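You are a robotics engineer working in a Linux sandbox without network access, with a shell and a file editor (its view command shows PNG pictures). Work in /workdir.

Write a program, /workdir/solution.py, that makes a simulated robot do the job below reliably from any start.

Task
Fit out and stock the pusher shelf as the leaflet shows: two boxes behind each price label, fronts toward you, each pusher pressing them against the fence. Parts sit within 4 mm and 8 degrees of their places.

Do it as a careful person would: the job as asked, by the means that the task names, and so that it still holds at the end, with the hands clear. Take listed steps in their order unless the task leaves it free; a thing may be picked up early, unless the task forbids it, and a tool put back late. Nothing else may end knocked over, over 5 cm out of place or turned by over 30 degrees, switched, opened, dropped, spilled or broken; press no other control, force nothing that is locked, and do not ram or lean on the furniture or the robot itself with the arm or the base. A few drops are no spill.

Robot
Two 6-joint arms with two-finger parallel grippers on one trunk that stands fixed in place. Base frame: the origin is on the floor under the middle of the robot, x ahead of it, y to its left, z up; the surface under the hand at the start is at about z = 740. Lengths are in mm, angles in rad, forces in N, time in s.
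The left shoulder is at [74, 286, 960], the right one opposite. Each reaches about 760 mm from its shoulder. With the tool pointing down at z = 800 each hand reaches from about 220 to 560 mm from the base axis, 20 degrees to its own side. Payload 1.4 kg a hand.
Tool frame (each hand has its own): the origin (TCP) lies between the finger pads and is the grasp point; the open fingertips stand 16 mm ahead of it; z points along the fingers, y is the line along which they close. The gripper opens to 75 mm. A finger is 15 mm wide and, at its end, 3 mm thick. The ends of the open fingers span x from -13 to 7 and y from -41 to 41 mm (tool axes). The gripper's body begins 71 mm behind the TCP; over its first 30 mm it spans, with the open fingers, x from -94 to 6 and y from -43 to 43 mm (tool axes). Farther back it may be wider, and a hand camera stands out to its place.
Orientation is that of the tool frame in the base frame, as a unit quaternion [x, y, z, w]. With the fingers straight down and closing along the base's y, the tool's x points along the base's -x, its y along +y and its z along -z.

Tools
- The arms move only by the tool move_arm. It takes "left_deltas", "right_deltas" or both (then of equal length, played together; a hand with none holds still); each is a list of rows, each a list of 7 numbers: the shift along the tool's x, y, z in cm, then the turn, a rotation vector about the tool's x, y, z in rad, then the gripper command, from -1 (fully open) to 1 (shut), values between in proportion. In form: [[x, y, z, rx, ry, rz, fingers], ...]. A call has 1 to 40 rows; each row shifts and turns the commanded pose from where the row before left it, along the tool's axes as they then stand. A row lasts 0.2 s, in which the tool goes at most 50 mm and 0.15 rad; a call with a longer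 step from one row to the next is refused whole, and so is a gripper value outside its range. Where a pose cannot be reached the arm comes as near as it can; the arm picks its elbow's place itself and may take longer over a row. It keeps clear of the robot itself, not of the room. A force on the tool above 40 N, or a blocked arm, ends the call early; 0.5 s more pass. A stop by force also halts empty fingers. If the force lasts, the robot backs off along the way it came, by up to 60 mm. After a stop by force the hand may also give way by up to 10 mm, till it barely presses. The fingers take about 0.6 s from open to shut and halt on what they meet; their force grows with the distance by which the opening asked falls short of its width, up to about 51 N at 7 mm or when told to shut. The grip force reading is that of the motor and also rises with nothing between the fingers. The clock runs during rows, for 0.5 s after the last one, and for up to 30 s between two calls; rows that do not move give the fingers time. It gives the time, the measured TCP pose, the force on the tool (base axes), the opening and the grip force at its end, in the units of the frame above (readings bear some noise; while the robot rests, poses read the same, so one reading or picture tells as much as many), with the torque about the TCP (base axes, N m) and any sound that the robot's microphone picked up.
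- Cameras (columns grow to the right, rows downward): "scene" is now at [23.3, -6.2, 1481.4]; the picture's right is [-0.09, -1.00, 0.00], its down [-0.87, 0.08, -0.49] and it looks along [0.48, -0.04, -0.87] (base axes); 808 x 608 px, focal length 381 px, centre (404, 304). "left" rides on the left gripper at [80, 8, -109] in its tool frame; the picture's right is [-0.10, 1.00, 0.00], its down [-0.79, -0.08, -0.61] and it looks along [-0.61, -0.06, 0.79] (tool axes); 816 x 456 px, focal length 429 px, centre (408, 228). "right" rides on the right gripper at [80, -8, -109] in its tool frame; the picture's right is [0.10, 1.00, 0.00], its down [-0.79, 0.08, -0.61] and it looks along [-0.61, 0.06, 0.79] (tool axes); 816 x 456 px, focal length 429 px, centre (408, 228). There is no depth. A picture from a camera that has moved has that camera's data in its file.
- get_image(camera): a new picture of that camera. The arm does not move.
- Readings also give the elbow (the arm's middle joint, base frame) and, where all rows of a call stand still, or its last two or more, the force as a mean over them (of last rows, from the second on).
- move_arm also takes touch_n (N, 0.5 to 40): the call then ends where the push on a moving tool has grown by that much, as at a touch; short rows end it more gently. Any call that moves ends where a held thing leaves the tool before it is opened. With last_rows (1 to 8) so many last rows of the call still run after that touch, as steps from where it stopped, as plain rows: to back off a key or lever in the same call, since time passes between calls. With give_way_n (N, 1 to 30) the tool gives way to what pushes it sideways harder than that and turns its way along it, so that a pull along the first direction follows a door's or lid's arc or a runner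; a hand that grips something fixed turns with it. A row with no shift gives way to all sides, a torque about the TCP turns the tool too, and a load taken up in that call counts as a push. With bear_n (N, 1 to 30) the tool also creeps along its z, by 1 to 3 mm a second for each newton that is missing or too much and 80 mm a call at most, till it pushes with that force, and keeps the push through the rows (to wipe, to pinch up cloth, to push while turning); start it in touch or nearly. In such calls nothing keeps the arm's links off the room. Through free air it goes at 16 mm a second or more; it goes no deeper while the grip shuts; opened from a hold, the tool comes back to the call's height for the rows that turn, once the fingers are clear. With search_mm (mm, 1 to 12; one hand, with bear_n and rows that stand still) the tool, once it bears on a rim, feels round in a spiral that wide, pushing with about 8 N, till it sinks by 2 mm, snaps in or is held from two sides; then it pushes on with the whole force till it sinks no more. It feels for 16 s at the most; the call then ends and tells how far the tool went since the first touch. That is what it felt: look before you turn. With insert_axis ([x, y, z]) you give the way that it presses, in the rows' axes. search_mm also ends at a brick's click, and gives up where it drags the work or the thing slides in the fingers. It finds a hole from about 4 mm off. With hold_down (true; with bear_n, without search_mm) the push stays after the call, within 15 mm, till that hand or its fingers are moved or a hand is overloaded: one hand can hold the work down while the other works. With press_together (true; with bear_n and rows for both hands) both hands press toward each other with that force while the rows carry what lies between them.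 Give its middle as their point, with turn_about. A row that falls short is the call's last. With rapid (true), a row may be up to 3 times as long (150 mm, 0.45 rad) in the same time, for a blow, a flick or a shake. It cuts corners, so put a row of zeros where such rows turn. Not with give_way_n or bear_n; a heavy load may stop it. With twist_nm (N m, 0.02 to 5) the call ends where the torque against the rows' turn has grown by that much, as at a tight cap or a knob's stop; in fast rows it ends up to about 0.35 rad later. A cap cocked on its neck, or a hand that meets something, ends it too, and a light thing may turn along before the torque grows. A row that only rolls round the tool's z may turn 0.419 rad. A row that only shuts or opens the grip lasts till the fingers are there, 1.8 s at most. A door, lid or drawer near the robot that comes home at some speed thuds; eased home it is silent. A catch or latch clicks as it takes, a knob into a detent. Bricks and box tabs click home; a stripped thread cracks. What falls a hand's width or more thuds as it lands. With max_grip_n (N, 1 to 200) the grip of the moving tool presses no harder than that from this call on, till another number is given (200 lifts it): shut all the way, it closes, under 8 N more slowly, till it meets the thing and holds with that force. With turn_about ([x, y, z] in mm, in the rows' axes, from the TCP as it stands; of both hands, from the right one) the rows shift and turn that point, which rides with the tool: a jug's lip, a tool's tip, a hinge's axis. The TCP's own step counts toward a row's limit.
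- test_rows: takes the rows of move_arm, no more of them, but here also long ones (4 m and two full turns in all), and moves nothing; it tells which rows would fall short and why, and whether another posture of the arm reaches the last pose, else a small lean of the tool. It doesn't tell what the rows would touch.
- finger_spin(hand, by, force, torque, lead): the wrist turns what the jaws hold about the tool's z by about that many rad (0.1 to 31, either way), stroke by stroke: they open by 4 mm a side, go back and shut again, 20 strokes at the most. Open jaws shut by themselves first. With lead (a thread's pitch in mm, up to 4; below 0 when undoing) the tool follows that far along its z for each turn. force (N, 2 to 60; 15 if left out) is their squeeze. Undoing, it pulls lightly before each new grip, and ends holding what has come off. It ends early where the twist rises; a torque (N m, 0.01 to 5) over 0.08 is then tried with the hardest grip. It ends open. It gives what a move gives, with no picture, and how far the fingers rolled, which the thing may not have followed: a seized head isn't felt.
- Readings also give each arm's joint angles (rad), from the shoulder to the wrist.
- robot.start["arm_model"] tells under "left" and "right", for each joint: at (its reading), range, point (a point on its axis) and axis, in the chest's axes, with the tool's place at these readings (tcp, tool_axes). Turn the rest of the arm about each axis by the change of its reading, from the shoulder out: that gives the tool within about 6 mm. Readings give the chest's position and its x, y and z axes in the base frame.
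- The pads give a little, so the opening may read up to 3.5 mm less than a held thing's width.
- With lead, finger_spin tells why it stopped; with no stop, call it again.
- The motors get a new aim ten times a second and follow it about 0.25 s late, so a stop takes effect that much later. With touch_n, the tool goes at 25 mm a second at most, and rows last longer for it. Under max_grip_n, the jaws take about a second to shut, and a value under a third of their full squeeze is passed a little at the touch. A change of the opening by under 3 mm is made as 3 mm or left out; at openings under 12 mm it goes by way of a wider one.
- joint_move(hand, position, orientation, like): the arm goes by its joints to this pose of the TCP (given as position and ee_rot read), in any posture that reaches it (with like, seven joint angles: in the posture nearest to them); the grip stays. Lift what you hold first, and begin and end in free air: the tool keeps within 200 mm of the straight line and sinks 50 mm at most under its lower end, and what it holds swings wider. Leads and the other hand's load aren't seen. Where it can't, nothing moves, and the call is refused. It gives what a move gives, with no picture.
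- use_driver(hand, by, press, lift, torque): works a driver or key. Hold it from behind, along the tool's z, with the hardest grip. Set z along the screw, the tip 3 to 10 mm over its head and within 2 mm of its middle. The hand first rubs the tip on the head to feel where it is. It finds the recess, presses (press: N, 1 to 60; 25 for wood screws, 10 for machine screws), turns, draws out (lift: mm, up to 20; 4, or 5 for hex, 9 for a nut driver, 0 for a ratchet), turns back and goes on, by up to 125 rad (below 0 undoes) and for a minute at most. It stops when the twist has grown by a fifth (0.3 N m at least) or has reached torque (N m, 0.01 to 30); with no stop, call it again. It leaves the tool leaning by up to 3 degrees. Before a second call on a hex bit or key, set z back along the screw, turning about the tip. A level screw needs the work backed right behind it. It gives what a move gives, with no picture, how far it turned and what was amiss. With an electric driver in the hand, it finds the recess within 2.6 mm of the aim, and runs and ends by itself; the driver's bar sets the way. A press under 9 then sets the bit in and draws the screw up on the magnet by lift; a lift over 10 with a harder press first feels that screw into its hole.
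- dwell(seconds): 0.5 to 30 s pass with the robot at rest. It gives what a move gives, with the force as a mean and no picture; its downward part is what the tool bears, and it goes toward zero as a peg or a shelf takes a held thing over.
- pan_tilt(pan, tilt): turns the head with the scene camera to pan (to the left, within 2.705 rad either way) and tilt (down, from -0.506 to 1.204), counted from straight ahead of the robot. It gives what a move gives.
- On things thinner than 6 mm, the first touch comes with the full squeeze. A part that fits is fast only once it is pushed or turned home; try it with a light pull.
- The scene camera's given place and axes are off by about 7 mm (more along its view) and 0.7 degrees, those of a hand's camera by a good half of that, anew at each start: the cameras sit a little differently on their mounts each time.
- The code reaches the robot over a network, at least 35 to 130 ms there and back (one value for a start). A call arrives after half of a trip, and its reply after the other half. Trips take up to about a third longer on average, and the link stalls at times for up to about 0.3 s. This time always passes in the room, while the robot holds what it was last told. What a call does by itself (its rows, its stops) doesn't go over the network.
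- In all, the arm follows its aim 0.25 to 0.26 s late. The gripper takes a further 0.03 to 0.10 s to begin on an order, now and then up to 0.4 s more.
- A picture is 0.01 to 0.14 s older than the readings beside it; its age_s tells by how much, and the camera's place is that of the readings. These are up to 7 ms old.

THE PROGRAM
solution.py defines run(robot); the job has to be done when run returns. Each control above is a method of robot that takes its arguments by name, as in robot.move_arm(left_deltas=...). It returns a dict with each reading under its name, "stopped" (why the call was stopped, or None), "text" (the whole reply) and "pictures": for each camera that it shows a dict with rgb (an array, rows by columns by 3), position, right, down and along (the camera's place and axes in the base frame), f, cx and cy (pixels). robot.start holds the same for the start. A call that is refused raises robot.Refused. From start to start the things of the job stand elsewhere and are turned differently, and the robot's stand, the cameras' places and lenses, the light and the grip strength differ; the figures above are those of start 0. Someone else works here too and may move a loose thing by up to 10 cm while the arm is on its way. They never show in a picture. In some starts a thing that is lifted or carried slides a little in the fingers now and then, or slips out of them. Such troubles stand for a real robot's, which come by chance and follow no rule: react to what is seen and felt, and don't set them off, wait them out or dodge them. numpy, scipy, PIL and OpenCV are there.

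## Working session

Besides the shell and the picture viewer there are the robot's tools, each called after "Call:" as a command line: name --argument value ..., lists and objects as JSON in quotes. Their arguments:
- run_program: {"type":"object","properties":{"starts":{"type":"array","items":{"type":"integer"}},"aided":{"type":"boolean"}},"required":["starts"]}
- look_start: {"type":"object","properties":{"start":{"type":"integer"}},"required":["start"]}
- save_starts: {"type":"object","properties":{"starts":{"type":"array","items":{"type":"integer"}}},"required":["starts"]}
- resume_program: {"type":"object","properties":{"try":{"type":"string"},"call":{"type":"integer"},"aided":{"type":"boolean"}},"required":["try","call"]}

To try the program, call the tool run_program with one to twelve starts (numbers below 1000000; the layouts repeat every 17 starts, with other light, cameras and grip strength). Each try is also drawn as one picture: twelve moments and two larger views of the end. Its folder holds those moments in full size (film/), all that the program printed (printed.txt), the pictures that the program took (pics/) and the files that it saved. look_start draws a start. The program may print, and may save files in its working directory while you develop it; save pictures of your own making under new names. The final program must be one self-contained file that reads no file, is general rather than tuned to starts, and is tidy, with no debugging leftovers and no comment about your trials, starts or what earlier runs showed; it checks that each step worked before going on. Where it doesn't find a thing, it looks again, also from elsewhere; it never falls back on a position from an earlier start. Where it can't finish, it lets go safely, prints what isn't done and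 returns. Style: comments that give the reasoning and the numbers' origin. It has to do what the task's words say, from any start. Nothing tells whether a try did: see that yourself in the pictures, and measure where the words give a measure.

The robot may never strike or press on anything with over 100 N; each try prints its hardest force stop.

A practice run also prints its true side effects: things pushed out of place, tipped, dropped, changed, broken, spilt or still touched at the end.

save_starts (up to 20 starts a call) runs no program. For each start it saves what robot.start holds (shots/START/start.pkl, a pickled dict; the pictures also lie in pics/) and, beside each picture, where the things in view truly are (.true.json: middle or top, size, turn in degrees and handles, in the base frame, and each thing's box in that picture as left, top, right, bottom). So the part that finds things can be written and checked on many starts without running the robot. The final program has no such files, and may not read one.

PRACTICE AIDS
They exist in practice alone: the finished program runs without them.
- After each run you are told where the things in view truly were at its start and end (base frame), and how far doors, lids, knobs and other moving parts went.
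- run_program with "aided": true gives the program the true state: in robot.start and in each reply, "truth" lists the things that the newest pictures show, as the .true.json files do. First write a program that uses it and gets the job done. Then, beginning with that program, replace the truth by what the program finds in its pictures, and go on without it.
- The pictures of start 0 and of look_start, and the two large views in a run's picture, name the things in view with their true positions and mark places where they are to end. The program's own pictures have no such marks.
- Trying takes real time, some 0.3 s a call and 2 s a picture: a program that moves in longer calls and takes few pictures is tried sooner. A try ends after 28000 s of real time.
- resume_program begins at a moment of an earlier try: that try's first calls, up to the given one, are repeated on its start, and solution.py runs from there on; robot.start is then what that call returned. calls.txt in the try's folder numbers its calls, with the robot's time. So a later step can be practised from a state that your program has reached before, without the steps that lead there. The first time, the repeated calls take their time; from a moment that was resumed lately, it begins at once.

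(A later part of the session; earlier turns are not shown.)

View /tmp/a.png

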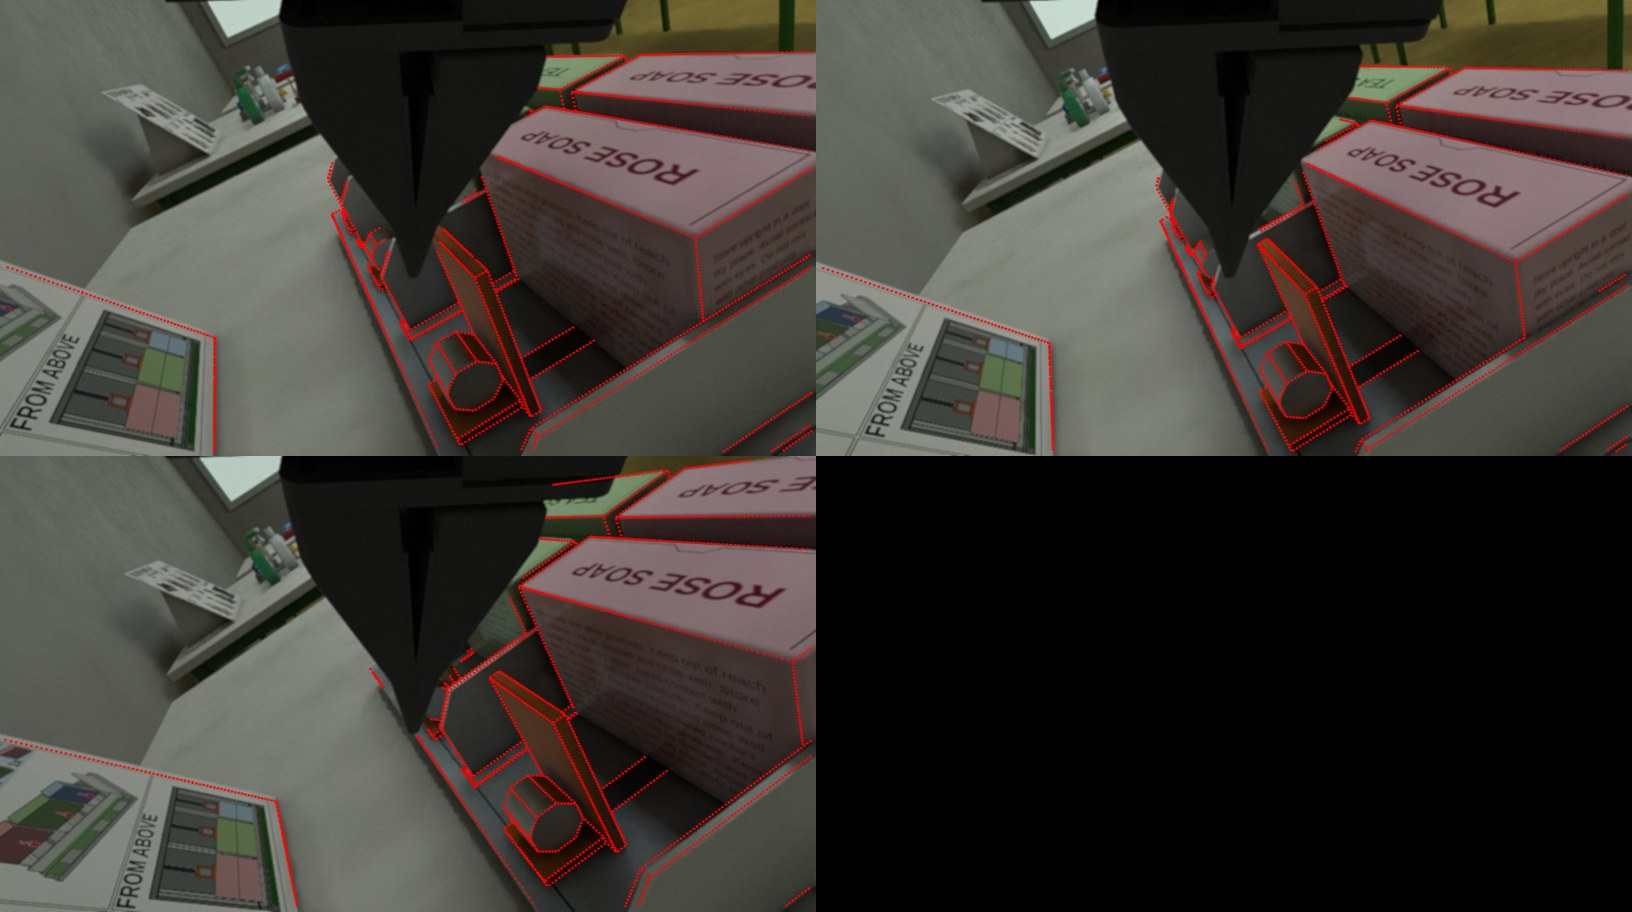

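```bash
cd /workdir; ls; wc -l src/*; cat src/f_finding.py
```

```text
bak
dev
pics
runs
shots
solution.py
src
start0
   154 src/a_geometry.py
   149 src/b_shapes.py
   290 src/c_vision.py
   245 src/d_arm.py
   466 src/e_planning.py
   349 src/f_finding.py
   648 src/g_job.py
  2301 total


# ------------------------------------------------------------------ finding things

KIT = {"strip": 1, "rose": 2, "tea": 2, "plaster": 2, "fence": 1, "divider": 4}    # plainest first
FOUND = 0.38                                    # real things rate 0.42 to 0.8, clutter up to 0.36
MATCHED = 0.36                                  # edges that lie at random match up to about 0.3
UNMOVED = 0.1                                   # bonus of the place at which a thing was before

# Logarithms of red and of blue over green, measured against the table's colour.
TINTS = {"grey": (0, 0), "shelf": (-0.055, 0.08), "fence": (-0.07, 0.02), "pusher": (0.66, -0.9),
         "rose": (0.19, 0.1), "tea": (-0.155, -0.21), "plaster": (-0.13, 0.17), "strip": (-0.7, -0.88)}


def tint(rgb):
    log = np.log(np.maximum(rgb, 3))
    return log[..., [0, 2]] - log[..., 1:2]


@functools.cache
def edge_samples(kind):
    """Points on a shape's edges, with the edge's direction and the normals of the two faces that
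    meet there. Short edges get more than their share, since they tell where a long thing ends."""
    rows = []
    for solid in SHAPES[kind].solids:
        part = Shape([solid])
        for a, b in part.corners[part.edges]:
            faces = part.planes[np.abs(part.planes @ np.c_[np.r_[a, 1], np.r_[b, 1]]).max(1) < 1e-3, :3]
            count = int(np.sqrt(np.linalg.norm(b - a)) / 1.6)
            rows += [(a + (b - a) * (k + 0.5) / count, b - a, *faces[:2]) for k in range(count)]
    return tuple(np.array(column, np.float32) for column in zip(*rows))


class Finder:
    """Searches a picture, of about 2 mm a pixel, for things that stand on the table."""

    def __init__(self, view):
        self.view, self.field = view, view.edge_field(0.8)
        view.hidden[[0, -1]] = view.hidden[:, [0, -1]] = True   # stands for all outside the picture
        self.grid = np.indices(view.size).T.reshape(-1, 2)
        x, y, _ = view.on_level(self.grid, TABLE).T
        ahead = (np.abs(x - 480) < 220) & (np.abs(y) < 500) & ~view.hidden.ravel()     # mostly table
        tints = tint(cv2.GaussianBlur(view.image, (0, 0), 0.8))
        tints -= np.median(tints.reshape(-1, 2)[ahead], 0)
        nearest = np.argmin([((tints - np.float32(t)) ** 2).sum(-1) for t in TINTS.values()], 0)
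        self.tinted = {kind: (nearest == k) & ~view.hidden for k, kind in enumerate(TINTS)}
        self.tinted["divider"] = self.tinted["leaflet"] = nearest <= 2
        self.tinted |= {"fallen " + item: self.tinted[item] for item in KIT}

    def lookup(self, image, uv):
        u, v = np.moveaxis((uv + 0.5).astype(int).clip(0, self.view.size - 1), -1, 0)
        return image[v, u]

    def colour_share(self, kind, poses, taken):
        """How much of a thing has its colour at each pose. Dividers are as grey as the table; for
        them the table beside the foot is looked at too, which rules out the table's edge and legs."""
        across, up = {"fence": ([0], [0.6]), "divider": ([-2.5, 0, 2.5], [0, 1])}.get(kind, ([-0.6, 0.6], [1]))
        points = block(np.linspace(-0.9, 0.9, 7), across, up) * SHAPES[kind].high
        uv = self.view.pixels(put_all(poses, points))
        shown = ~self.lookup(self.view.hidden, uv)
        right = self.lookup(self.tinted[kind] | (taken & (kind == "divider")), uv)
        return (right & shown).sum(1) / np.maximum(shown.sum(1), 0.7 * len(points))

    def edge_share(self, kind, poses, taken):
        """How well a thing's edges show at each pose, leaving out the pixels already taken."""
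        X, along, *faces = edge_samples(kind)
        M = (inv(self.view.T) @ poses).astype(np.float32)
        P, along = put_all(M, X), along @ np.swapaxes(M[:, :3, :3], 1, 2)
        eye = inv(M)[:, :3, 3]
        facing = np.maximum(*(eye @ n.T - (n * X).sum(1) for n in faces)) > 0
        flat = P[..., :2] / np.maximum(P[..., 2:], 1)
        uv, tangent = self.view.centre + self.view.f * flat, along[..., :2] - flat * along[..., 2:]
        strength = -(self.lookup(self.field, uv) * doubled(tangent)).sum(-1) / ((tangent ** 2).sum(-1) + 1)
        counted = facing & ~self.lookup(taken, uv)
        return (strength * counted).sum(1) / np.maximum(counted.sum(1), 0.7 * facing.sum(1))

    def proposals(self, kind, taken, inside):
        """Poses at which an edge in the picture is the middle of one of the thing's top edges."""
        shape = SHAPES[kind]
        near = cv2.dilate(self.tinted[kind].astype(np.uint8), np.ones((5, 5))) > 0
        at = self.grid[((np.linalg.norm(self.field, axis=2) > 0.3) & near & ~taken).ravel()]
        angle = np.arctan2(*self.lookup(self.field, at).T[::-1]) / 2
        a, b = (self.view.on_level(at + k * np.c_[-np.sin(angle), np.cos(angle)], TABLE + shape.high[2])
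                for k in (0, 1))
        lines = standing(a[:, 0], a[:, 1], np.arctan2(*(b - a).T[1::-1]) % np.pi - np.pi)[inside(a)]
        sides = shape.corners[shape.corners[:, 2] == shape.high[2], 1]
        offsets = (sides.min(), sides.max()) if np.ptp(sides) > 5 else [sides.mean()]
        return np.vstack([lines @ turn(2, k * 3.5 / shape.high[0]) @ shift(y=-offset)
                          for k in range(-3, 4) for offset in offsets])

    def rate(self, thing, known, taken):
        """Fit a thing to the picture, and rate it by its edges and its colour."""
        view, camera = self.view, (self.view.T, self.view.C)
        thing.C, view.C = spread((6, 3, 0), (0, 0, 3)), spread(0.3, 0.05)
        match = fit(view, [thing], known + [thing], (2, 1.2, 0.7))[0][0]
        view.T, view.C = camera
        edges, colour = (share(thing.kind, thing.T[None], taken)[0] for share in (self.edge_share, self.colour_share))
        return np.sqrt(max(match * edges * colour, 0))

    def search(self, kind, known, inside, earlier=()):
        """The rating of the best place for one more thing of this kind, and the thing there.
        `inside` tells at which points it may stand. One of the `earlier` things may come back,
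        with a bonus for being where it was."""
        view, tips = self.view, np.outer([-1, 1], [SHAPES[kind].high[0], 0, 0])
        taken = view.hidden | view.cover(solids_of(known), 1)
        poses = self.proposals(kind, taken, inside)
        colours = in_parts(lambda part: self.colour_share(kind, part, taken), poses)
        poses, colours = poses[colours > 0.4], colours[colours > 0.4]
        scores = colours ** 2 * in_parts(lambda part: self.edge_share(kind, part, taken), poses)
        found = [(self.rate(Thing(kind, old.T), known, taken) + UNMOVED, old) for old in earlier]
        for _ in range(min(len(poses), 6)):
            thing = Thing(kind, poses[scores.argmax()])
            scores[np.abs(put_all(poses, tips) - put(thing.T, tips)).max((1, 2)) < 9] = -1
            found.append((self.rate(thing, known, taken), thing))
        return max(found, key=lambda rated: rated[0], default=(0.0, None))

    def shelf(self):
        """The shelf, from its three orange pushers, or None. A wooden floor has their colour too."""
        _, _, stats, centres = cv2.connectedComponentsWithStats(
            cv2.morphologyEx(self.tinted["pusher"].astype(np.uint8), cv2.MORPH_OPEN, np.ones((5, 5))))
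        points = self.view.on_level(centres[1:][np.argsort(-stats[1:, cv2.CC_STAT_AREA])], TABLE + 58)
        points = points[(np.abs(points[:, :2] - [480, 0]) < [230, 450]).all(1)][:12]
        ys = np.array(list(LANES.values()))
        for left, middle, right in itertools.permutations(points, 3):
            T = standing(*middle[:2], np.arctan2(*(left - right)[1::-1]) - np.pi / 2) @ shift(-PUSHER_X, -ys[1])
            if np.abs(put(T, block([PUSHER_X], ys, [58])) - [left, middle, right]).max() < 12:
                shelf = Thing("shelf", T)
                if locate(self.view, shelf, [shelf], 12, 3)[0] > 0.45:
                    return Thing("shelf", shelf.T)
        return None

    def pusher_travel(self, rest):
        """How far back a pusher stands from its pose at rest, or None if it is hidden. Seen from
        the front, the top of its plate is the last orange along its track."""
        travels = np.arange(-10, PUSHER_LOCK + 20)
        tops = put_all(rest @ shift(travels), block([0], (-10, 0, 10), [SHAPES["pusher"].high[2]]))
        orange = self.lookup(self.tinted["pusher"], self.view.pixels(tops)).mean(1) > 0.5
        return float(np.clip(travels[orange].max() - 3, 0, PUSHER_LOCK)) if orange.sum() > 1 else None


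def facing(view, thing, things):
    """1 if the thing's front is where its pose has it, -1 if opposite, 0 if this picture can't tell."""
    def shown(x, y, z):
        points = put(thing.T, block(x, y, z))
        uv = view.pixels(points)
        seen = view.shows(uv) & (view.cast(uv, things)[0] > put(inv(view.T), points)[:, 2] - 2)
        return sample(view.image, uv), seen

    (long, half, top), eye = thing.shape.high, put(inv(thing.T), view.T[:3, 3])
    side = np.sign(eye[1])
    if thing.kind in ("divider", "fence"):                      # alike on both sides
        return 1
    if thing.kind == "plaster":
        # Both faces bear the same print, but the name on the lid stands 3.5 mm behind the middle.
        x = np.linspace(-0.65, 0.65, 40) * long
        (back, a), (front, b) = (shown(x, s * np.arange(2.5, 8), [top]) for s in (1, -1))
        if (a & b).sum() < 60:
            return 0
        darker = np.log(front[a & b].mean() / back[a & b].mean())
        return np.sign(darker) if abs(darker) > 0.06 else 0
    if abs(eye[1]) - half < 0.23 * np.linalg.norm(eye):         # print fades at a glancing angle
        return 0
    if thing.kind == "fallen strip":
        # The groove in its foot is a deeper green than its upper face, and its top edge a paler one.
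        x = np.linspace(-0.9, 0.9, 60) * long
        (edge, a), (face, b) = shown(x, [side * half], np.arange(3, 8)), shown(x, (-5, 0, 5), [top])
        if min(a.mean(), b.mean()) < 0.3:
            return 0
        edge, face = (np.percentile(tint(colours).mean(1), 25) for colours in (edge[a], face[b]))
        note("   groove", side, edge / face)
        return -side if edge / face > 1 else side
    if thing.kind != thing.item:
        # The bar code on a box's foot is 16 mm high, the name on its lid 10 mm at the most.
        z = np.arange(4, top - 3)
        colours, seen = shown(np.arange(-24, 25), [side * half], z)
        if seen.mean() < 0.9:
            return 0
        stripes = np.linalg.norm(np.diff(np.log(colours + 3).reshape(-1, len(z), 3), axis=0), axis=2).mean(0)
        note("   foot", thing.kind, side, (stripes > stripes.max() / 2).sum())
        return -side if (stripes > stripes.max() / 2).sum() > 13 else side
    if thing.kind == "strip":
        # Three white labels lie on its green front, one before each lane.
        x = side * (np.array(list(LANES.values()))[:, None] + np.linspace(-16, 16, 9)).ravel()
        (label, a), (green, b) = (shown(x + d, [side * half], (10, 14, 18)) for d in (0, side * 50))
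        if (a & b).sum() < 20:
            return 0
        whiter = (tint(label) - tint(green))[a & b, 1].mean()
        return -side if whiter > 0.3 else side if whiter < 0.1 else 0
    # A soap box has bold print in front and small print behind. In blots of 2.5 to 7 mm the
    # brightness varies by 7 to 18 % on the one and by up to 3 % on the other.
    x = np.arange(7 - long, long - 7)
    colours, seen = shown(x, [side * half], np.arange(7, top - 7))
    seen = binary_erosion(seen.reshape(len(x), -1), iterations=7, border_value=1)
    if seen.sum() < 1200:
        return 0
    light = np.log(colours.mean(1) + 3).reshape(seen.shape) * seen
    fine, coarse = (gaussian_filter(light, mm)[seen] / gaussian_filter(1.0 * seen, mm)[seen] for mm in (2.5, 7))
    bold = np.std(fine - coarse)
    return -side if bold > 0.055 else side if bold < 0.04 else 0


def perches(kind, seat):
    """The poses of a part in its seat, and with one end or both up on the rim."""
    return [seat @ shift(z=(a + b) / 2) @ turn(1, (a - b) / (2 * SHAPES[kind].high[0]))
            for a, b in itertools.product((0, SEATS[kind][0]), repeat=2)]


def seating(view, thing, things):
    """1 if a part sits in the seat that its pose gives, -1 if an end is still up on the rim (the
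    pose then follows it), 0 if this picture can't tell."""
    seat, camera, results = thing.T, (view.T, view.C), []
    for thing.T in perches(thing.kind, seat):
        view.T, view.C = camera
        thing.C = spread((2, 0.7, 0.7), (1, 0.2, 0.3))
        match, count = fit(view, [thing], things, (2, 1.2, 0.7))
        results.append((match[0] * (count[0] > 60), thing.T))
    view.T, view.C = camera
    seated, raised = results[0], max(results[1:], key=lambda r: r[0])
    note("   seating", np.array([r[0] for r in results]))
    sure = abs(seated[0] - raised[0]) > 0.08 and max(seated[0], raised[0]) > 0.45
    thing.T = raised[1] if sure and raised[0] > seated[0] else seat
    return np.sign(seated[0] - raised[0]) * sure


class World:
    """What is known of the things on the table."""

    def __init__(self, finder):
        self.shelf = finder.shelf()
        check(self.shelf, "the shelf is not in sight")
        self.pushers = {lane: Thing("pusher", self.pusher_at(lane, 0)) for lane in LANES}
        self.parts, self.unseen = [], []
        rating, self.leaflet = finder.search("leaflet", [self.shelf], lambda p: self.within(p, 250, 550, 300))
        check(rating > FOUND, "the leaflet is not in sight")
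        self.ground = put(self.shelf.T, self.shelf.shape.corners)[:, :2]    # points known to lie on the table

    @property
    def things(self):
        return [self.shelf, self.leaflet, *self.pushers.values(), *self.parts]

    def solids(self, without=None):
        return STAND + solids_of(t for t in self.things if t is not without)

    def within(self, points, near, far, aside):
        x, y, _ = put(inv(self.shelf.T), points).T
        return (near < x) & (x < far) & (np.abs(y) < aside)

    def travel(self, lane):
        """How far a lane's pusher stands back from its rest."""
        return (inv(self.shelf.T) @ self.pushers[lane].T)[0, 3] - PUSHER_X

    def pusher_at(self, lane, travel):
        return self.shelf.T @ shift(PUSHER_X + travel, LANES[lane])

    def boxes_in(self, lane):
        """The boxes that stand in a lane, from the back to the front."""
        return sorted((t for t in self.parts if t.home and t.kind == lane), key=lambda t: -t.T[0, 3])

    def close_up(self, lane):
        """Move a lane's boxes as far forward as its pusher must have pushed them."""
        limit = PUSHER_X + self.travel(lane) + SHAPES["pusher"].low[0]
        for box in self.boxes_in(lane):
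            x, y = (inv(self.shelf.T) @ box.T)[:2, 3]
            if x > limit - box.shape.high[1]:
                x = limit - box.shape.high[1]
                box.T = self.shelf.T @ standing(x, y, -np.pi / 2, DECK)
            limit = x - box.shape.high[1]

    def missing(self):
        return list((collections.Counter(KIT) - collections.Counter(t.item for t in self.parts)).elements())

    def refine(self, view, used, wanted=None, reach=9):
        """Fit the camera and these things together, the wanted one after a search within `reach`.
        Returns each thing's match and number of points."""
        before = {t: t.T for t in used}
        if wanted:
            locate(view, wanted, self.things, reach, reach / 2.5)
            before[wanted] = wanted.T if reach > 9 else before[wanted]
        for t in used:
            t.C = (None if t is self.shelf else spread((1.5, 0.3, 0), 0) if t.kind == "pusher" else
                   spread(1, (1.5, 0.3, 0.5)) if t.home else
                   spread((4, 4, 0), (0, 0, 2)) / (9 if t.inspected and t is not wanted else 1))
        found = dict(zip(used, zip(*fit(view, used, self.things, expected=before))))
        for t, (match, count) in found.items():
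            # What sits in a seat or on a track is better known from that than from a picture.
            if t.kind == "pusher" or (t.home and t.kind not in LANES) or match < 0.34 or count < 30:
                t.T = before[t]
        return found

    def find_missing(self, finder, earlier=()):
        """Search a picture for the parts that are not accounted for."""
        def search(kind):
            return finder.search(kind, self.things, lambda p: self.within(p, -260, 320, 640),
                                 [t for t in earlier if t.kind == kind and t not in self.parts])

        for item in self.missing():
            rating, thing = search(item)
            note("   found", item, rating, thing in earlier)
            if "fallen " + item in SHAPES and (rating < FOUND + UNMOVED or thing not in earlier):
                rating, thing = max((rating, thing), search("fallen " + item), key=lambda rated: rated[0])
                note("   or", thing and thing.kind, rating)
            if rating > FOUND:
                self.parts.append(thing)

    def check_stance(self, view, strip):
        """A dropped strip may lie flat, which looks much the same from above, or have caught on its rib.
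        Keep the stance that explains the most edge points in a hand's picture."""
        others, seat = [t for t in self.things if t is not strip], self.shelf.T @ standing(RIB_X, 0, -np.pi / 2, FLOOR)
        rivals = [Thing(kind, standing(*strip.T[:2, 3], yaw_of(strip.T))) for kind in ("strip", "fallen strip")]
        if np.linalg.norm((strip.T - seat)[:2, 3]) < 60:
            rivals += [Thing("strip", T) for T in perches("strip", seat)]
        for rival in rivals:
            match, count = locate(view, rival, others + [rival], *((12, 2.5) if rival.on_shelf else (25, 5)))
            if match > 0.48 and match * count > 1.1 * np.prod(view.found[strip]):
                note("   stance", strip.kind, *view.found[strip], rival.kind, show(rival.T), match, count)
                strip.become(rival.kind, rival.T)
                view.found[strip] = match, count

    def check_front(self, view, thing):
        """Turn a thing's pose round if its print shows it to be wrong. Returns what `facing` does."""
        sign = facing(view, thing, self.things)
        if sign < 0:
            thing.T = thing.T @ turn(2, np.pi)
        return sign

    def survey(self, finder):
        """Bring everything up to date from a picture of the head camera."""
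        earlier, self.parts = [t for t in self.parts if not t.on_shelf], [t for t in self.parts if t.on_shelf]
        for lane, pusher in self.pushers.items():
            travel = finder.pusher_travel(self.pusher_at(lane, 0))
            if travel is not None:
                pusher.T = self.pusher_at(lane, PUSHER_LOCK if travel > PUSHER_LOCK - 8 else travel * (travel > 8))
            self.close_up(lane)
        self.find_missing(finder, earlier)
        self.refine(finder.view, self.things)
        self.unseen = [t for t in earlier if t not in self.parts]
        self.recall()

    def recall(self):
        """What the head camera didn't show is still there until a closer look says otherwise."""
        for thing in self.unseen[:]:
            if thing.item in self.missing():
                thing.inspected = False
                self.parts.append(thing)
                self.unseen.remove(thing)

    def note_ground(self, thing):
        ground = np.vstack([self.ground, put(thing.T, thing.shape.corners)[:, :2]])
        self.ground = ground[ConvexHull(ground).vertices]
```

```bash
cd /workdir; cat dev/closed.py; cat dev/data.py; cat dev/build.sh
```

```text
"""Share of box colour behind the stocked place, per lane state, over logged surveys."""
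exec(open('/workdir/dev/data.py').read())
out=[]
for run in sorted(glob.glob('/workdir/runs/0[2-9]*'))[int(sys.argv[1])::2]:
    if int(run.split('/')[-1][:3])<23: continue
    S=surveys(run)
    if len(S)<20 or len(glob.glob(run+'/s[0-9]*.pkl'))!=len(glob.glob(run+'/pics/*_scene.png'))-1: continue
    for c,s,p in S[-9:]:
        w,d=load_world(s)
        lanes=[k for k in LANES if len(w.boxes_in(k))==2]
        if not lanes: continue
        v=View(picture(p)); v.hidden[:]=False; locate(v,Thing('shelf',w.shelf.T),[w.shelf],1,1) if 0 else None; w.refine(v,w.things)
        f=Finder(v)
        for k in lanes:
            top=DECK+SHAPES[k].high[2]; back=FENCE_FACE+4*SHAPES[k].high[1]
            xs=np.arange(-10,50,4)
            pts=put(w.shelf.T,block(back+xs,LANES[k]+np.linspace(-25,25,11),[top]))
            sh=f.lookup(f.tinted[k],v.pixels(pts)).reshape(len(xs),-1).mean(1)
            b=(inv(w.shelf.T)@w.boxes_in(k)[0].T)[0,3]+SHAPES[k].high[1]-back
            out.append((run.split('/')[-1],c,k,w.travel(k),b,f.pusher_travel(w.pusher_at(k,0)),sh))
pickle.dump(out,open(f'/tmp/closed{sys.argv[1]}.pkl','wb'))
import sys,pickle,glob,json,re
sys.path.insert(0,'/workdir/dev')
exec(open('/workdir/dev/lib.py').read()+open('/workdir/dev/dbg.py').read())
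from layouts import *
from mont import mont
SH={0:(456,-50),1:(506,100),2:(406,50),3:(456,-50),4:(456,0),5:(506,50),6:(456,-100),7:(506,0),8:(406,-50),9:(406,0),10:(506,-100),11:(506,50),12:(406,0),13:(356,-50),14:(456,100),15:(406,50),16:(506,0)}
def note(*a): pass
def picture(path):
    d=json.load(open(path[:-4]+'.json')); d['rgb']=np.array(Image.open(path).convert('RGB')); return d
def sets():
    for d in sorted(glob.glob('/workdir/runs/*')):
        if int(d.split('/')[-1][:3])<12: continue
        f=sorted(glob.glob(d+'/pics/*_scene.png'),key=lambda p:int(p.split('/')[-1].split('_')[0]))
        if len(f)>1:
            s=int(d.split('start')[1]); yield s,d,picture(f[1])
def truth_world(s):
    tr=layout(s%17); shelf=Thing('shelf',standing(*SH[s%17],0))
    return shelf,[Thing('pusher',shelf.T@shift(PUSHER_X,y)) for y in LANES.values()],true_things(tr)
def load_world(path):
    d=pickle.load(open(path,'rb')); w=World.__new__(World)
    w.shelf,w.leaflet,w.ground=Thing('shelf',d['shelf']),Thing('leaflet',d['leaflet']),d['ground']
    w.pushers={k:Thing('pusher',T) for k,T in d['pushers'].items()}; w.parts=[]
    for kind,T,home,fk in d['parts']:
        t=Thing(kind,T); t.home,t.inspected=home,fk; w.parts.append(t)
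    return w,d
def surveys(run):
    """(call, state file, picture file) of each survey of a run"""
    return [(int(s[-8:-4]),s,p) for s,p in zip(sorted(glob.glob(run+'/s[0-9]*.pkl')),sorted(glob.glob(run+'/pics/*_scene.png'),key=lambda p:int(p.split('/')[-1].split('_')[0]))[1:])]

class Replay:
    def __init__(s,n): s.start=FakeRobot(n).start; s.pic=None
    def get_image(s,camera): return {'pictures':{camera:s.pic}}
def load_arms(d,n):
    r=Replay(n%17); arms=[Arm(r,k) for k in SIDE]
    for a,st in zip(arms,d['arms']): a.__dict__.update({k:v for k,v in st.items() if k!='mishaps'})
    return r,arms
#!/bin/bash
# usage: build.sh [extra files]  -> solution.py ; always refreshes dev/lib.py
cd /workdir
cat src/[a-z]_*.py > dev/lib.py
if [ -n "$1" ]; then cat dev/lib.py dev/dbg.py "$@" > solution.py; else grep -v '^ *note(' dev/lib.py > solution.py; fi
python3 -m py_compile solution.py && rm -rf __pycache__
```

```bash
cd /workdir; cat src/g_job.py | head -340
```

```text
# ------------------------------------------------------------------ handling

PARK = np.array([-0.85, -0.2, 1.8, 1.2, np.pi / 2, 0])      # out of the head camera's view of the table

MASS = {"divider": 0.06, "fence": 0.1, "strip": 0.06, "rose": 0.1, "tea": 0.1, "plaster": 0.05}
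FREE_SIGHT = (0, -0.27), (0.9, 0.25)            # middle and half size of a hand picture's part without fingers
SQUEEZE = {"rose": 30, "tea": 30, "plaster": 22}            # N; a plaster box caves in at about 37


class Entry:
    """The way of a held thing into its seat, one end first. Places are given by the foot of that
    leading end: along toward the end of its seat, aside and up, all from where it will rest."""

    def __init__(self, arm, seat):
        self.arm, self.seat = arm, seat
        self.rim, self.within, self.inward, self.pitch = SEATS[arm.held.kind]
        rooms = {}
        for self.end in (-1, 1):
            # The end on the camera's side is nearest to the wrist's axes and wanders least.
            rooms[self.end] = min(arm.room(self.at(-5, 0, self.rim + 4)), 0.12) + 0.01 * self.end * arm.grip[0, 0]
        self.end = max(rooms, key=rooms.get)

    def at(self, along, aside, up, level=False, yaw=0):
        """The tool's pose."""
        tip = self.end * self.arm.held.shape.high[0]
        return (shift(z=up) @ self.seat @ shift(tip + along * self.end * self.inward, aside) @ turn(2, yaw * DEG)
                @ turn(1, 0 if level else self.end * self.pitch * DEG) @ shift(-tip) @ inv(self.arm.grip))

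    def ends(self):
        """The places of the leading and of the trailing end."""
        thing = self.arm.held
        tips = np.outer([self.end, -self.end], [thing.shape.high[0], 0, 0])
        off = put(thing.T, tips) - put(self.seat, tips)
        return np.c_[(off @ self.seat[:3, :2]) * [self.end * self.inward, 1], off[:, 2]]

    def entered(self):
        """Whether each end is below the rim."""
        return self.ends()[:, 2] < self.within


class Worker:
    """The two arms at work in the world. One moves at a time; the other is parked."""

    def __init__(self, robot):
        self.robot, self.world = robot, None
        self.source = None                      # where the thing in hand was taken from the table
        self.arms = [Arm(robot, name) for name in SIDE]

    # ---- getting about

    def outline(self, arm):
        """Points on the hand and on what it holds, in the tool's axes."""
        points = hand_points(round(arm.opening))
        return np.vstack([points, put(arm.grip, own_points(arm.held.kind))]) if arm.held else points

    def travel(self, arm, q):
        way = route(arm, q, self.outline(arm), Relief(self.world.solids(without=arm.held)), self.world.ground)
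        check(way, "no clear way for the hand")
        if len(way) > 1:
            stopped = arm.swing(*way[:-1])
            check(not stopped, stopped)
        # The last course is a move of its own, so that it starts from where the arm has really got to.
        stopped = arm.swing(course(arm, arm.q, q))
        check(not stopped, stopped)

    def park(self, arms):
        for arm in arms:
            if np.abs(arm.q - PARK).max() > 0.15:
                self.travel(arm, PARK)

    def go(self, arm, T):
        self.park(other for other in self.arms if other is not arm)
        self.travel(arm, arm.joints_for(T))

    def glide(self, arm, *poses, step=15):
        stopped = arm.move(*poses, step=step)
        check(not stopped, stopped)

    def creep(self, arm, T, stages=3):
        """A short move in stages, each of which takes back what friction has bent the last one by."""
        start = arm.T
        for k in range(stages):
            self.glide(arm, blend(start, T, (k + 1) / stages), step=5)

    # ---- looking with the hand

    def sight(self, arm, wanted=None, reach=9):
        """Take a hand picture and learn from it. The view's `found` tells each thing's match and
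        number of points."""
        world, picture, best = self.world, arm.look(), None
        before = {t: t.T for t in world.things if t is not arm.held and t is not world.leaflet}
        if arm.held:
            arm.check_grip(picture)
        # A right fit rates about 0.6. One that rates less may have locked on the neighbours of the
        # shelf's many parallel lines, so a wider search follows.
        for wide in (False, True) if arm.calibrated else (True,):
            view = copy.copy(picture)
            for thing, T in before.items():
                thing.T, thing.C = T, None
            if wide:
                arm.place(view, doubt=25)
                pixels, rolls = (24, [0]) if arm.calibrated else (75, np.arange(-9, 10, 3))
                aim_camera(view, [*before], world.things, pixels, rolls)
            view.found = world.refine(view, [*before], wanted, reach)
            match, counts = np.array(list(view.found.values())).T
            view.match = match @ counts / counts.sum() if counts.sum() > 80 else 0
            if not best or view.match > best.match + 0.05:
                best, after = view, {t: t.T for t in before}
            if view.match > 0.55 or counts.sum() < 150:
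                break
        for thing, T in after.items():
            thing.T = T
        if best.match > MATCHED:
            arm.learn(best)
        if arm.held:
            arm.held.T = arm.T @ arm.grip
        return best

    def lookouts(self, arm, target, distances):
        """Tool poses, well above everything and within the table's width (there are walls beyond),
        from which the hand's camera sees the target."""
        T = looks_at(arm, target, distances)
        T = T[self.world.within(T[:, :3, 3], -400, 400, 560)]
        return T[Relief(self.world.solids()).gap(T, hand_points(75)[::3], WIDE) > 60]

    def nearer_arm(self, point):
        return self.arms[int(point[1] < 0)]

    def side_views(self, arm, thing):
        """Hand pictures of a thing, one after another, from about 35 degrees beside it and with as
        much of it in sight as can be."""
        T = self.lookouts(arm, put(thing.T, thing.shape.high * [0, 0, 0.5]), (260, 330))
        cameras = T @ arm.mount
        eyes = put(inv(thing.T), cameras[:, :3, 3])
        costs = np.abs(np.abs(eyes[:, 1]) / np.linalg.norm(eyes, axis=1) - 0.6) + np.abs(eyes[:, 0]) / 1000
        costs += np.linalg.norm(arm.joints_for(T) - arm.q, axis=1) / 20
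        points = put(thing.T, block(*np.linspace(thing.shape.low, thing.shape.high, 3).T))
        P = put_all(inv(cameras), points)
        costs += (np.abs(P[..., :2] / P[..., 2:] - FREE_SIGHT[0]) > FREE_SIGHT[1]).any(2).mean(1)
        others = [t for t in self.world.things if t is not thing]
        for k in np.argsort(costs)[:40]:
            depths = [t.shape.hit(put(inv(t.T), cameras[k, :3, 3]), (points - cameras[k, :3, 3]) @ t.T[:3, :3])[0]
                      for t in others]
            costs[k] += (np.min(depths, 0) < 1).mean() - 1
        for _ in range(min(len(T), 3)):
            k = costs.argmin()
            costs += 2 * (np.linalg.norm(eyes - eyes[k], axis=1) < 120)
            self.go(arm, T[k])
            yield self.sight(arm, None if thing.home else thing, 25)

    def inspect(self, thing):
        """Confirm where a loose thing stands and which way it faces."""
        if not thing.on_shelf and self.world.within(thing.T[:3, 3], FENCE_X - 6, 167, 179):     # it has dropped there
            thing.T = shift(z=DECK if thing.item in LANES else FLOOR) @ thing.T
        for view in self.side_views(self.nearer_arm(thing.T[:3, 3]), thing):
            if thing.item == "strip":
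                self.world.check_stance(view, thing)
            if view.found[thing][0] > MATCHED and self.world.check_front(view, thing):
                self.world.note_ground(thing)
                thing.inspected = True
                break
        return thing.inspected

    def search_around(self, point):
        """Look down on a point of the table with a hand's camera, for the parts that are missing."""
        arm = self.nearer_arm(point)
        T = self.lookouts(arm, point, (380, 440))
        if len(T):
            self.go(arm, T[(T @ arm.mount)[:, 2, 3].argmax()])
            self.world.find_missing(Finder(self.sight(arm).halved()))

    def account_for_parts(self):
        """Make sure of every loose part: one that is overlooked could be run into."""
        world = self.world
        places = list(put(world.shelf.T, block((-100, 120), (0, 230, -230, 440, -440), [0])))
        for _ in range(40):
            unsure = [t for t in world.parts if not (t.home or t.inspected)]
            if unsure:
                thing = max(unsure, key=lambda t: t.T[1, 3])
                if not self.inspect(thing):
                    note("   NOT THERE", thing.kind, show(thing.T))
                    world.parts.remove(thing)
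                    world.recall()
                    places.insert(0, thing.T[:3, 3])
            elif world.missing() and places:
                self.search_around(places.pop(0))
        check(not world.missing(), "not found standing on the table: " + ", ".join(world.missing()))

    def seated(self, arm, thing, seat):
        """Whether a part that has just been let go sits in its seat, the right way round."""
        shown = False
        for view in self.side_views(arm, thing):
            thing.T, shown = seat, shown or view.found[thing][0] > 0.5
            if verdict := seating(view, thing, self.world.things):
                return verdict > 0 and self.world.check_front(view, thing) >= 0
        return shown

    def calibrate(self, arm):
        """Look at the shelf from five postures, each as unlike the earlier ones as can be."""
        T = self.lookouts(arm, put(self.world.shelf.T, np.array([40, 60 * arm.side, 20])), (280, 340))
        q = arm.joints_for(T)
        novelty, seen, matches = -np.linalg.norm(q - np.median(q, 0), axis=1), [], 0
        for k in range(5):
            seen.append(novelty.argmax())
            novelty = np.linalg.norm(q[:, None] - q[seen], axis=2).min(1)
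            self.go(arm, T[seen[-1]])
            if k == 0:
                arm.find_fingers()
            matches += self.sight(arm).match > MATCHED
        arm.calibrated = matches >= 4
        if not arm.calibrated:
            arm.forget()
            raise Trouble(f"the {arm.name} hand's pictures don't fit the shelf")

    # ---- taking and leaving

    def take(self, arm, thing, grip, opening):
        arm.open_to(opening)
        for rise, least in ((2 * RISE, 0.2), (RISE, 0.32)):
            above, lean = hover(arm, thing.T @ grip.take, rise, astride=True)
            if np.isfinite(lean):
                self.go(arm, above)
                view = self.sight(arm, thing)
                check(view.found[thing][0] > least, f"the {thing.kind} is not where it was")
        T = thing.T @ grip.take
        arm.settle(hover(arm, T, RISE, astride=True)[0], 2, 1, 2)
        self.glide(arm, T)
        arm.settle(T)
        note("   at grip", tw(inv(arm.T) @ T), arm.room(T))
        check(arm.miss(T)[0] < 5, "the fingers met something")
        arm.open_to(0, max_grip_n=SQUEEZE.get(thing.kind, 200))
        arm.play(arm.still(2))
        check(-3.5 < arm.opening - grip.width < 2.5 + grip.span - grip.width, "the fingers missed")
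        # The pads centre the thing and turn it flat; in their own plane it stays where it was.
        short = twist(untwist(inv(T) @ arm.T) * [1, 0, 1, 0, 1, 0])
        arm.hold(thing, inv(grip.T @ short), grip.release)
        arm.load = MASS[thing.item]
        self.glide(arm, hover(arm, arm.T, RISE, astride=True)[0])
        if grip.slant:
            arm.hold(thing, inv(grip.held_at(arm.opening) @ short), grip.release)

    def let_go(self, arm, rest):
        """Leave the held thing, which will come to rest at this pose."""
        arm.relax()
        arm.held.T, arm.held, arm.load = rest, None, 0.0
        arm.open_to(arm.release)
        self.glide(arm, hover(arm, arm.T, RISE)[0], step=10)

    def bring(self, arm, stop):
        """Carry the held thing to above a stop, and see there how it sits in the fingers."""
        for _ in range(3):
            grip = arm.grip
            self.go(arm, hover(arm, arm.tool_for(shift(stop.beyond) @ stop.T), stop.rise + RISE * arm.swung)[0])
            self.sight(arm)
            if arm.grip is grip or arm.swung:
                break

    def set_down(self, arm, stop):
        self.bring(arm, stop)
        T = arm.tool_for(stop.T)
        self.glide(arm, shift(z=6) @ T, step=10)
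        arm.settle(shift(z=6) @ T, 1.5, 0.5, 2)
        self.glide(arm, shift(z=-9) @ T, step=4)
        rest = arm.T @ inv(T) @ stop.T
        self.let_go(arm, standing(*rest[:2, 3], yaw_of(rest)))

    def put_back(self, arm):
        """Set the held thing down on the table, if possible where it came from."""
        planner = Planner([arm], arm.held, self.world.solids(without=arm.held), self.world.ground)
        stop = planner.resting_place(arm, arm.tool_for(pose()), self.source)
        check(stop, "no place to set it down")
        self.set_down(arm, stop)

    def put_below(self, arm):
        """The last resort: lower the held thing onto whatever lies below it."""
        thing, relief = arm.held, Relief(self.world.solids(without=arm.held))
        arm.move(shift(z=-relief.gap(arm.T, self.outline(arm))) @ arm.T, step=8)
        self.let_go(arm, standing(*thing.T[:2, 3], yaw_of(thing.T)))

    def seat_part(self, arm, stop):
        """Put a thin part in as a person would: one end first, pecking about until it drops below
        the rim; then along to the seat's end, which lines up the other end; then level."""
        entry, kind = Entry(arm, stop.T), arm.held.kind
        at, rim = entry.at, entry.rim
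        asides = np.arange(-5, 5.1, 0.25)
        odds = np.exp(-0.5 * (asides / 1.8) ** 2)   # of the seat's lying there; it has 1.2 mm of play a side
        strays = [0]                            # by how much the joints' friction bends the way down
        for along in [-5] * 4 + [-8] * 6:
            aside = asides[gaussian_filter(odds, 3).argmax()] - np.mean(strays)
            self.glide(arm, at(along, aside, rim + 4), step=12)
            arm.settle(at(along, aside, rim + 4), 0.6, 0.2, 2)
            self.glide(arm, at(along, aside, min(rim - 15, -1)), step=5)
            note("peck", along, aside, entry.ends().ravel())
            if entry.entered()[0]:
                break
            odds[np.abs(asides - entry.ends()[0, 1]) < 1.1] *= 0.2
            strays.append(entry.ends()[0, 1] - aside)
            arm.relax()
        check(entry.entered()[0], f"the {kind} did not find its way in")
        # The end stays pressed down meanwhile, or it climbs the wall that it is pushed against.
        # If it stops short of where the seat should end, it may only have stuck.
        along, aside, _ = entry.ends()[0]
        for _ in range(2):
            aim = max(along, 0) + 10
            self.glide(arm, at(aim, aside, min(rim - 12, 2)), step=4)
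            note("slid", entry.ends().ravel())
            along = entry.ends()[0, 0]
            if 0.25 < along < aim - 5:
                break
        check(along < aim - 5, f"the {kind} did not meet the end of its seat")
        along += 2
        self.glide(arm, at(along, aside, -2, True), step=2)
        note("down", entry.ends().ravel())
        # If the other end has caught on the rim, work it in: along, to and fro sideways, and down.
        for _ in range(2):
            if entry.ends()[:, 2].max() > 3.5:
                self.glide(arm, *(at(along, aside, -3, True, yaw) for yaw in (1.5, -1.5, 0)), step=2)
                note("pushed", entry.ends().ravel())
        # With one end in a slot it can't fall over, and a look tells more about the other end than
        # the readings do. The strip would fall off its rib, so it has to be in with both.
        _, asides, ups = entry.ends().T
        trailing = ups[1] < rim if entry.inward > 0 else entry.entered()[1] and abs(asides.mean()) < 4.5
        check(entry.entered()[0] and trailing, f"the {kind} did not go down")

    def watch(self, arm):
        """Look at the held thing, and tell whether the picture fits the shelf. To make up for a wide
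        swing, the hand would have to lean onto its neighbours."""
        view = self.sight(arm)
        check(not arm.swung, f"the {arm.held.kind} has swung round in the fingers")
        return view.match > MATCHED

    def lower_box(self, arm, stop):
        """Lower a box between two dividers, which leave it 5 mm: one end first, then over to that
        side, level, and back to the middle. A box that catches turns in the fingers or bends the
        wrist back, neither of which the readings show, so the camera watches."""
        entry, kind, off = Entry(arm, stop.T), arm.held.kind, 0
        at, rim = entry.at, entry.rim
        for _ in range(4):
```

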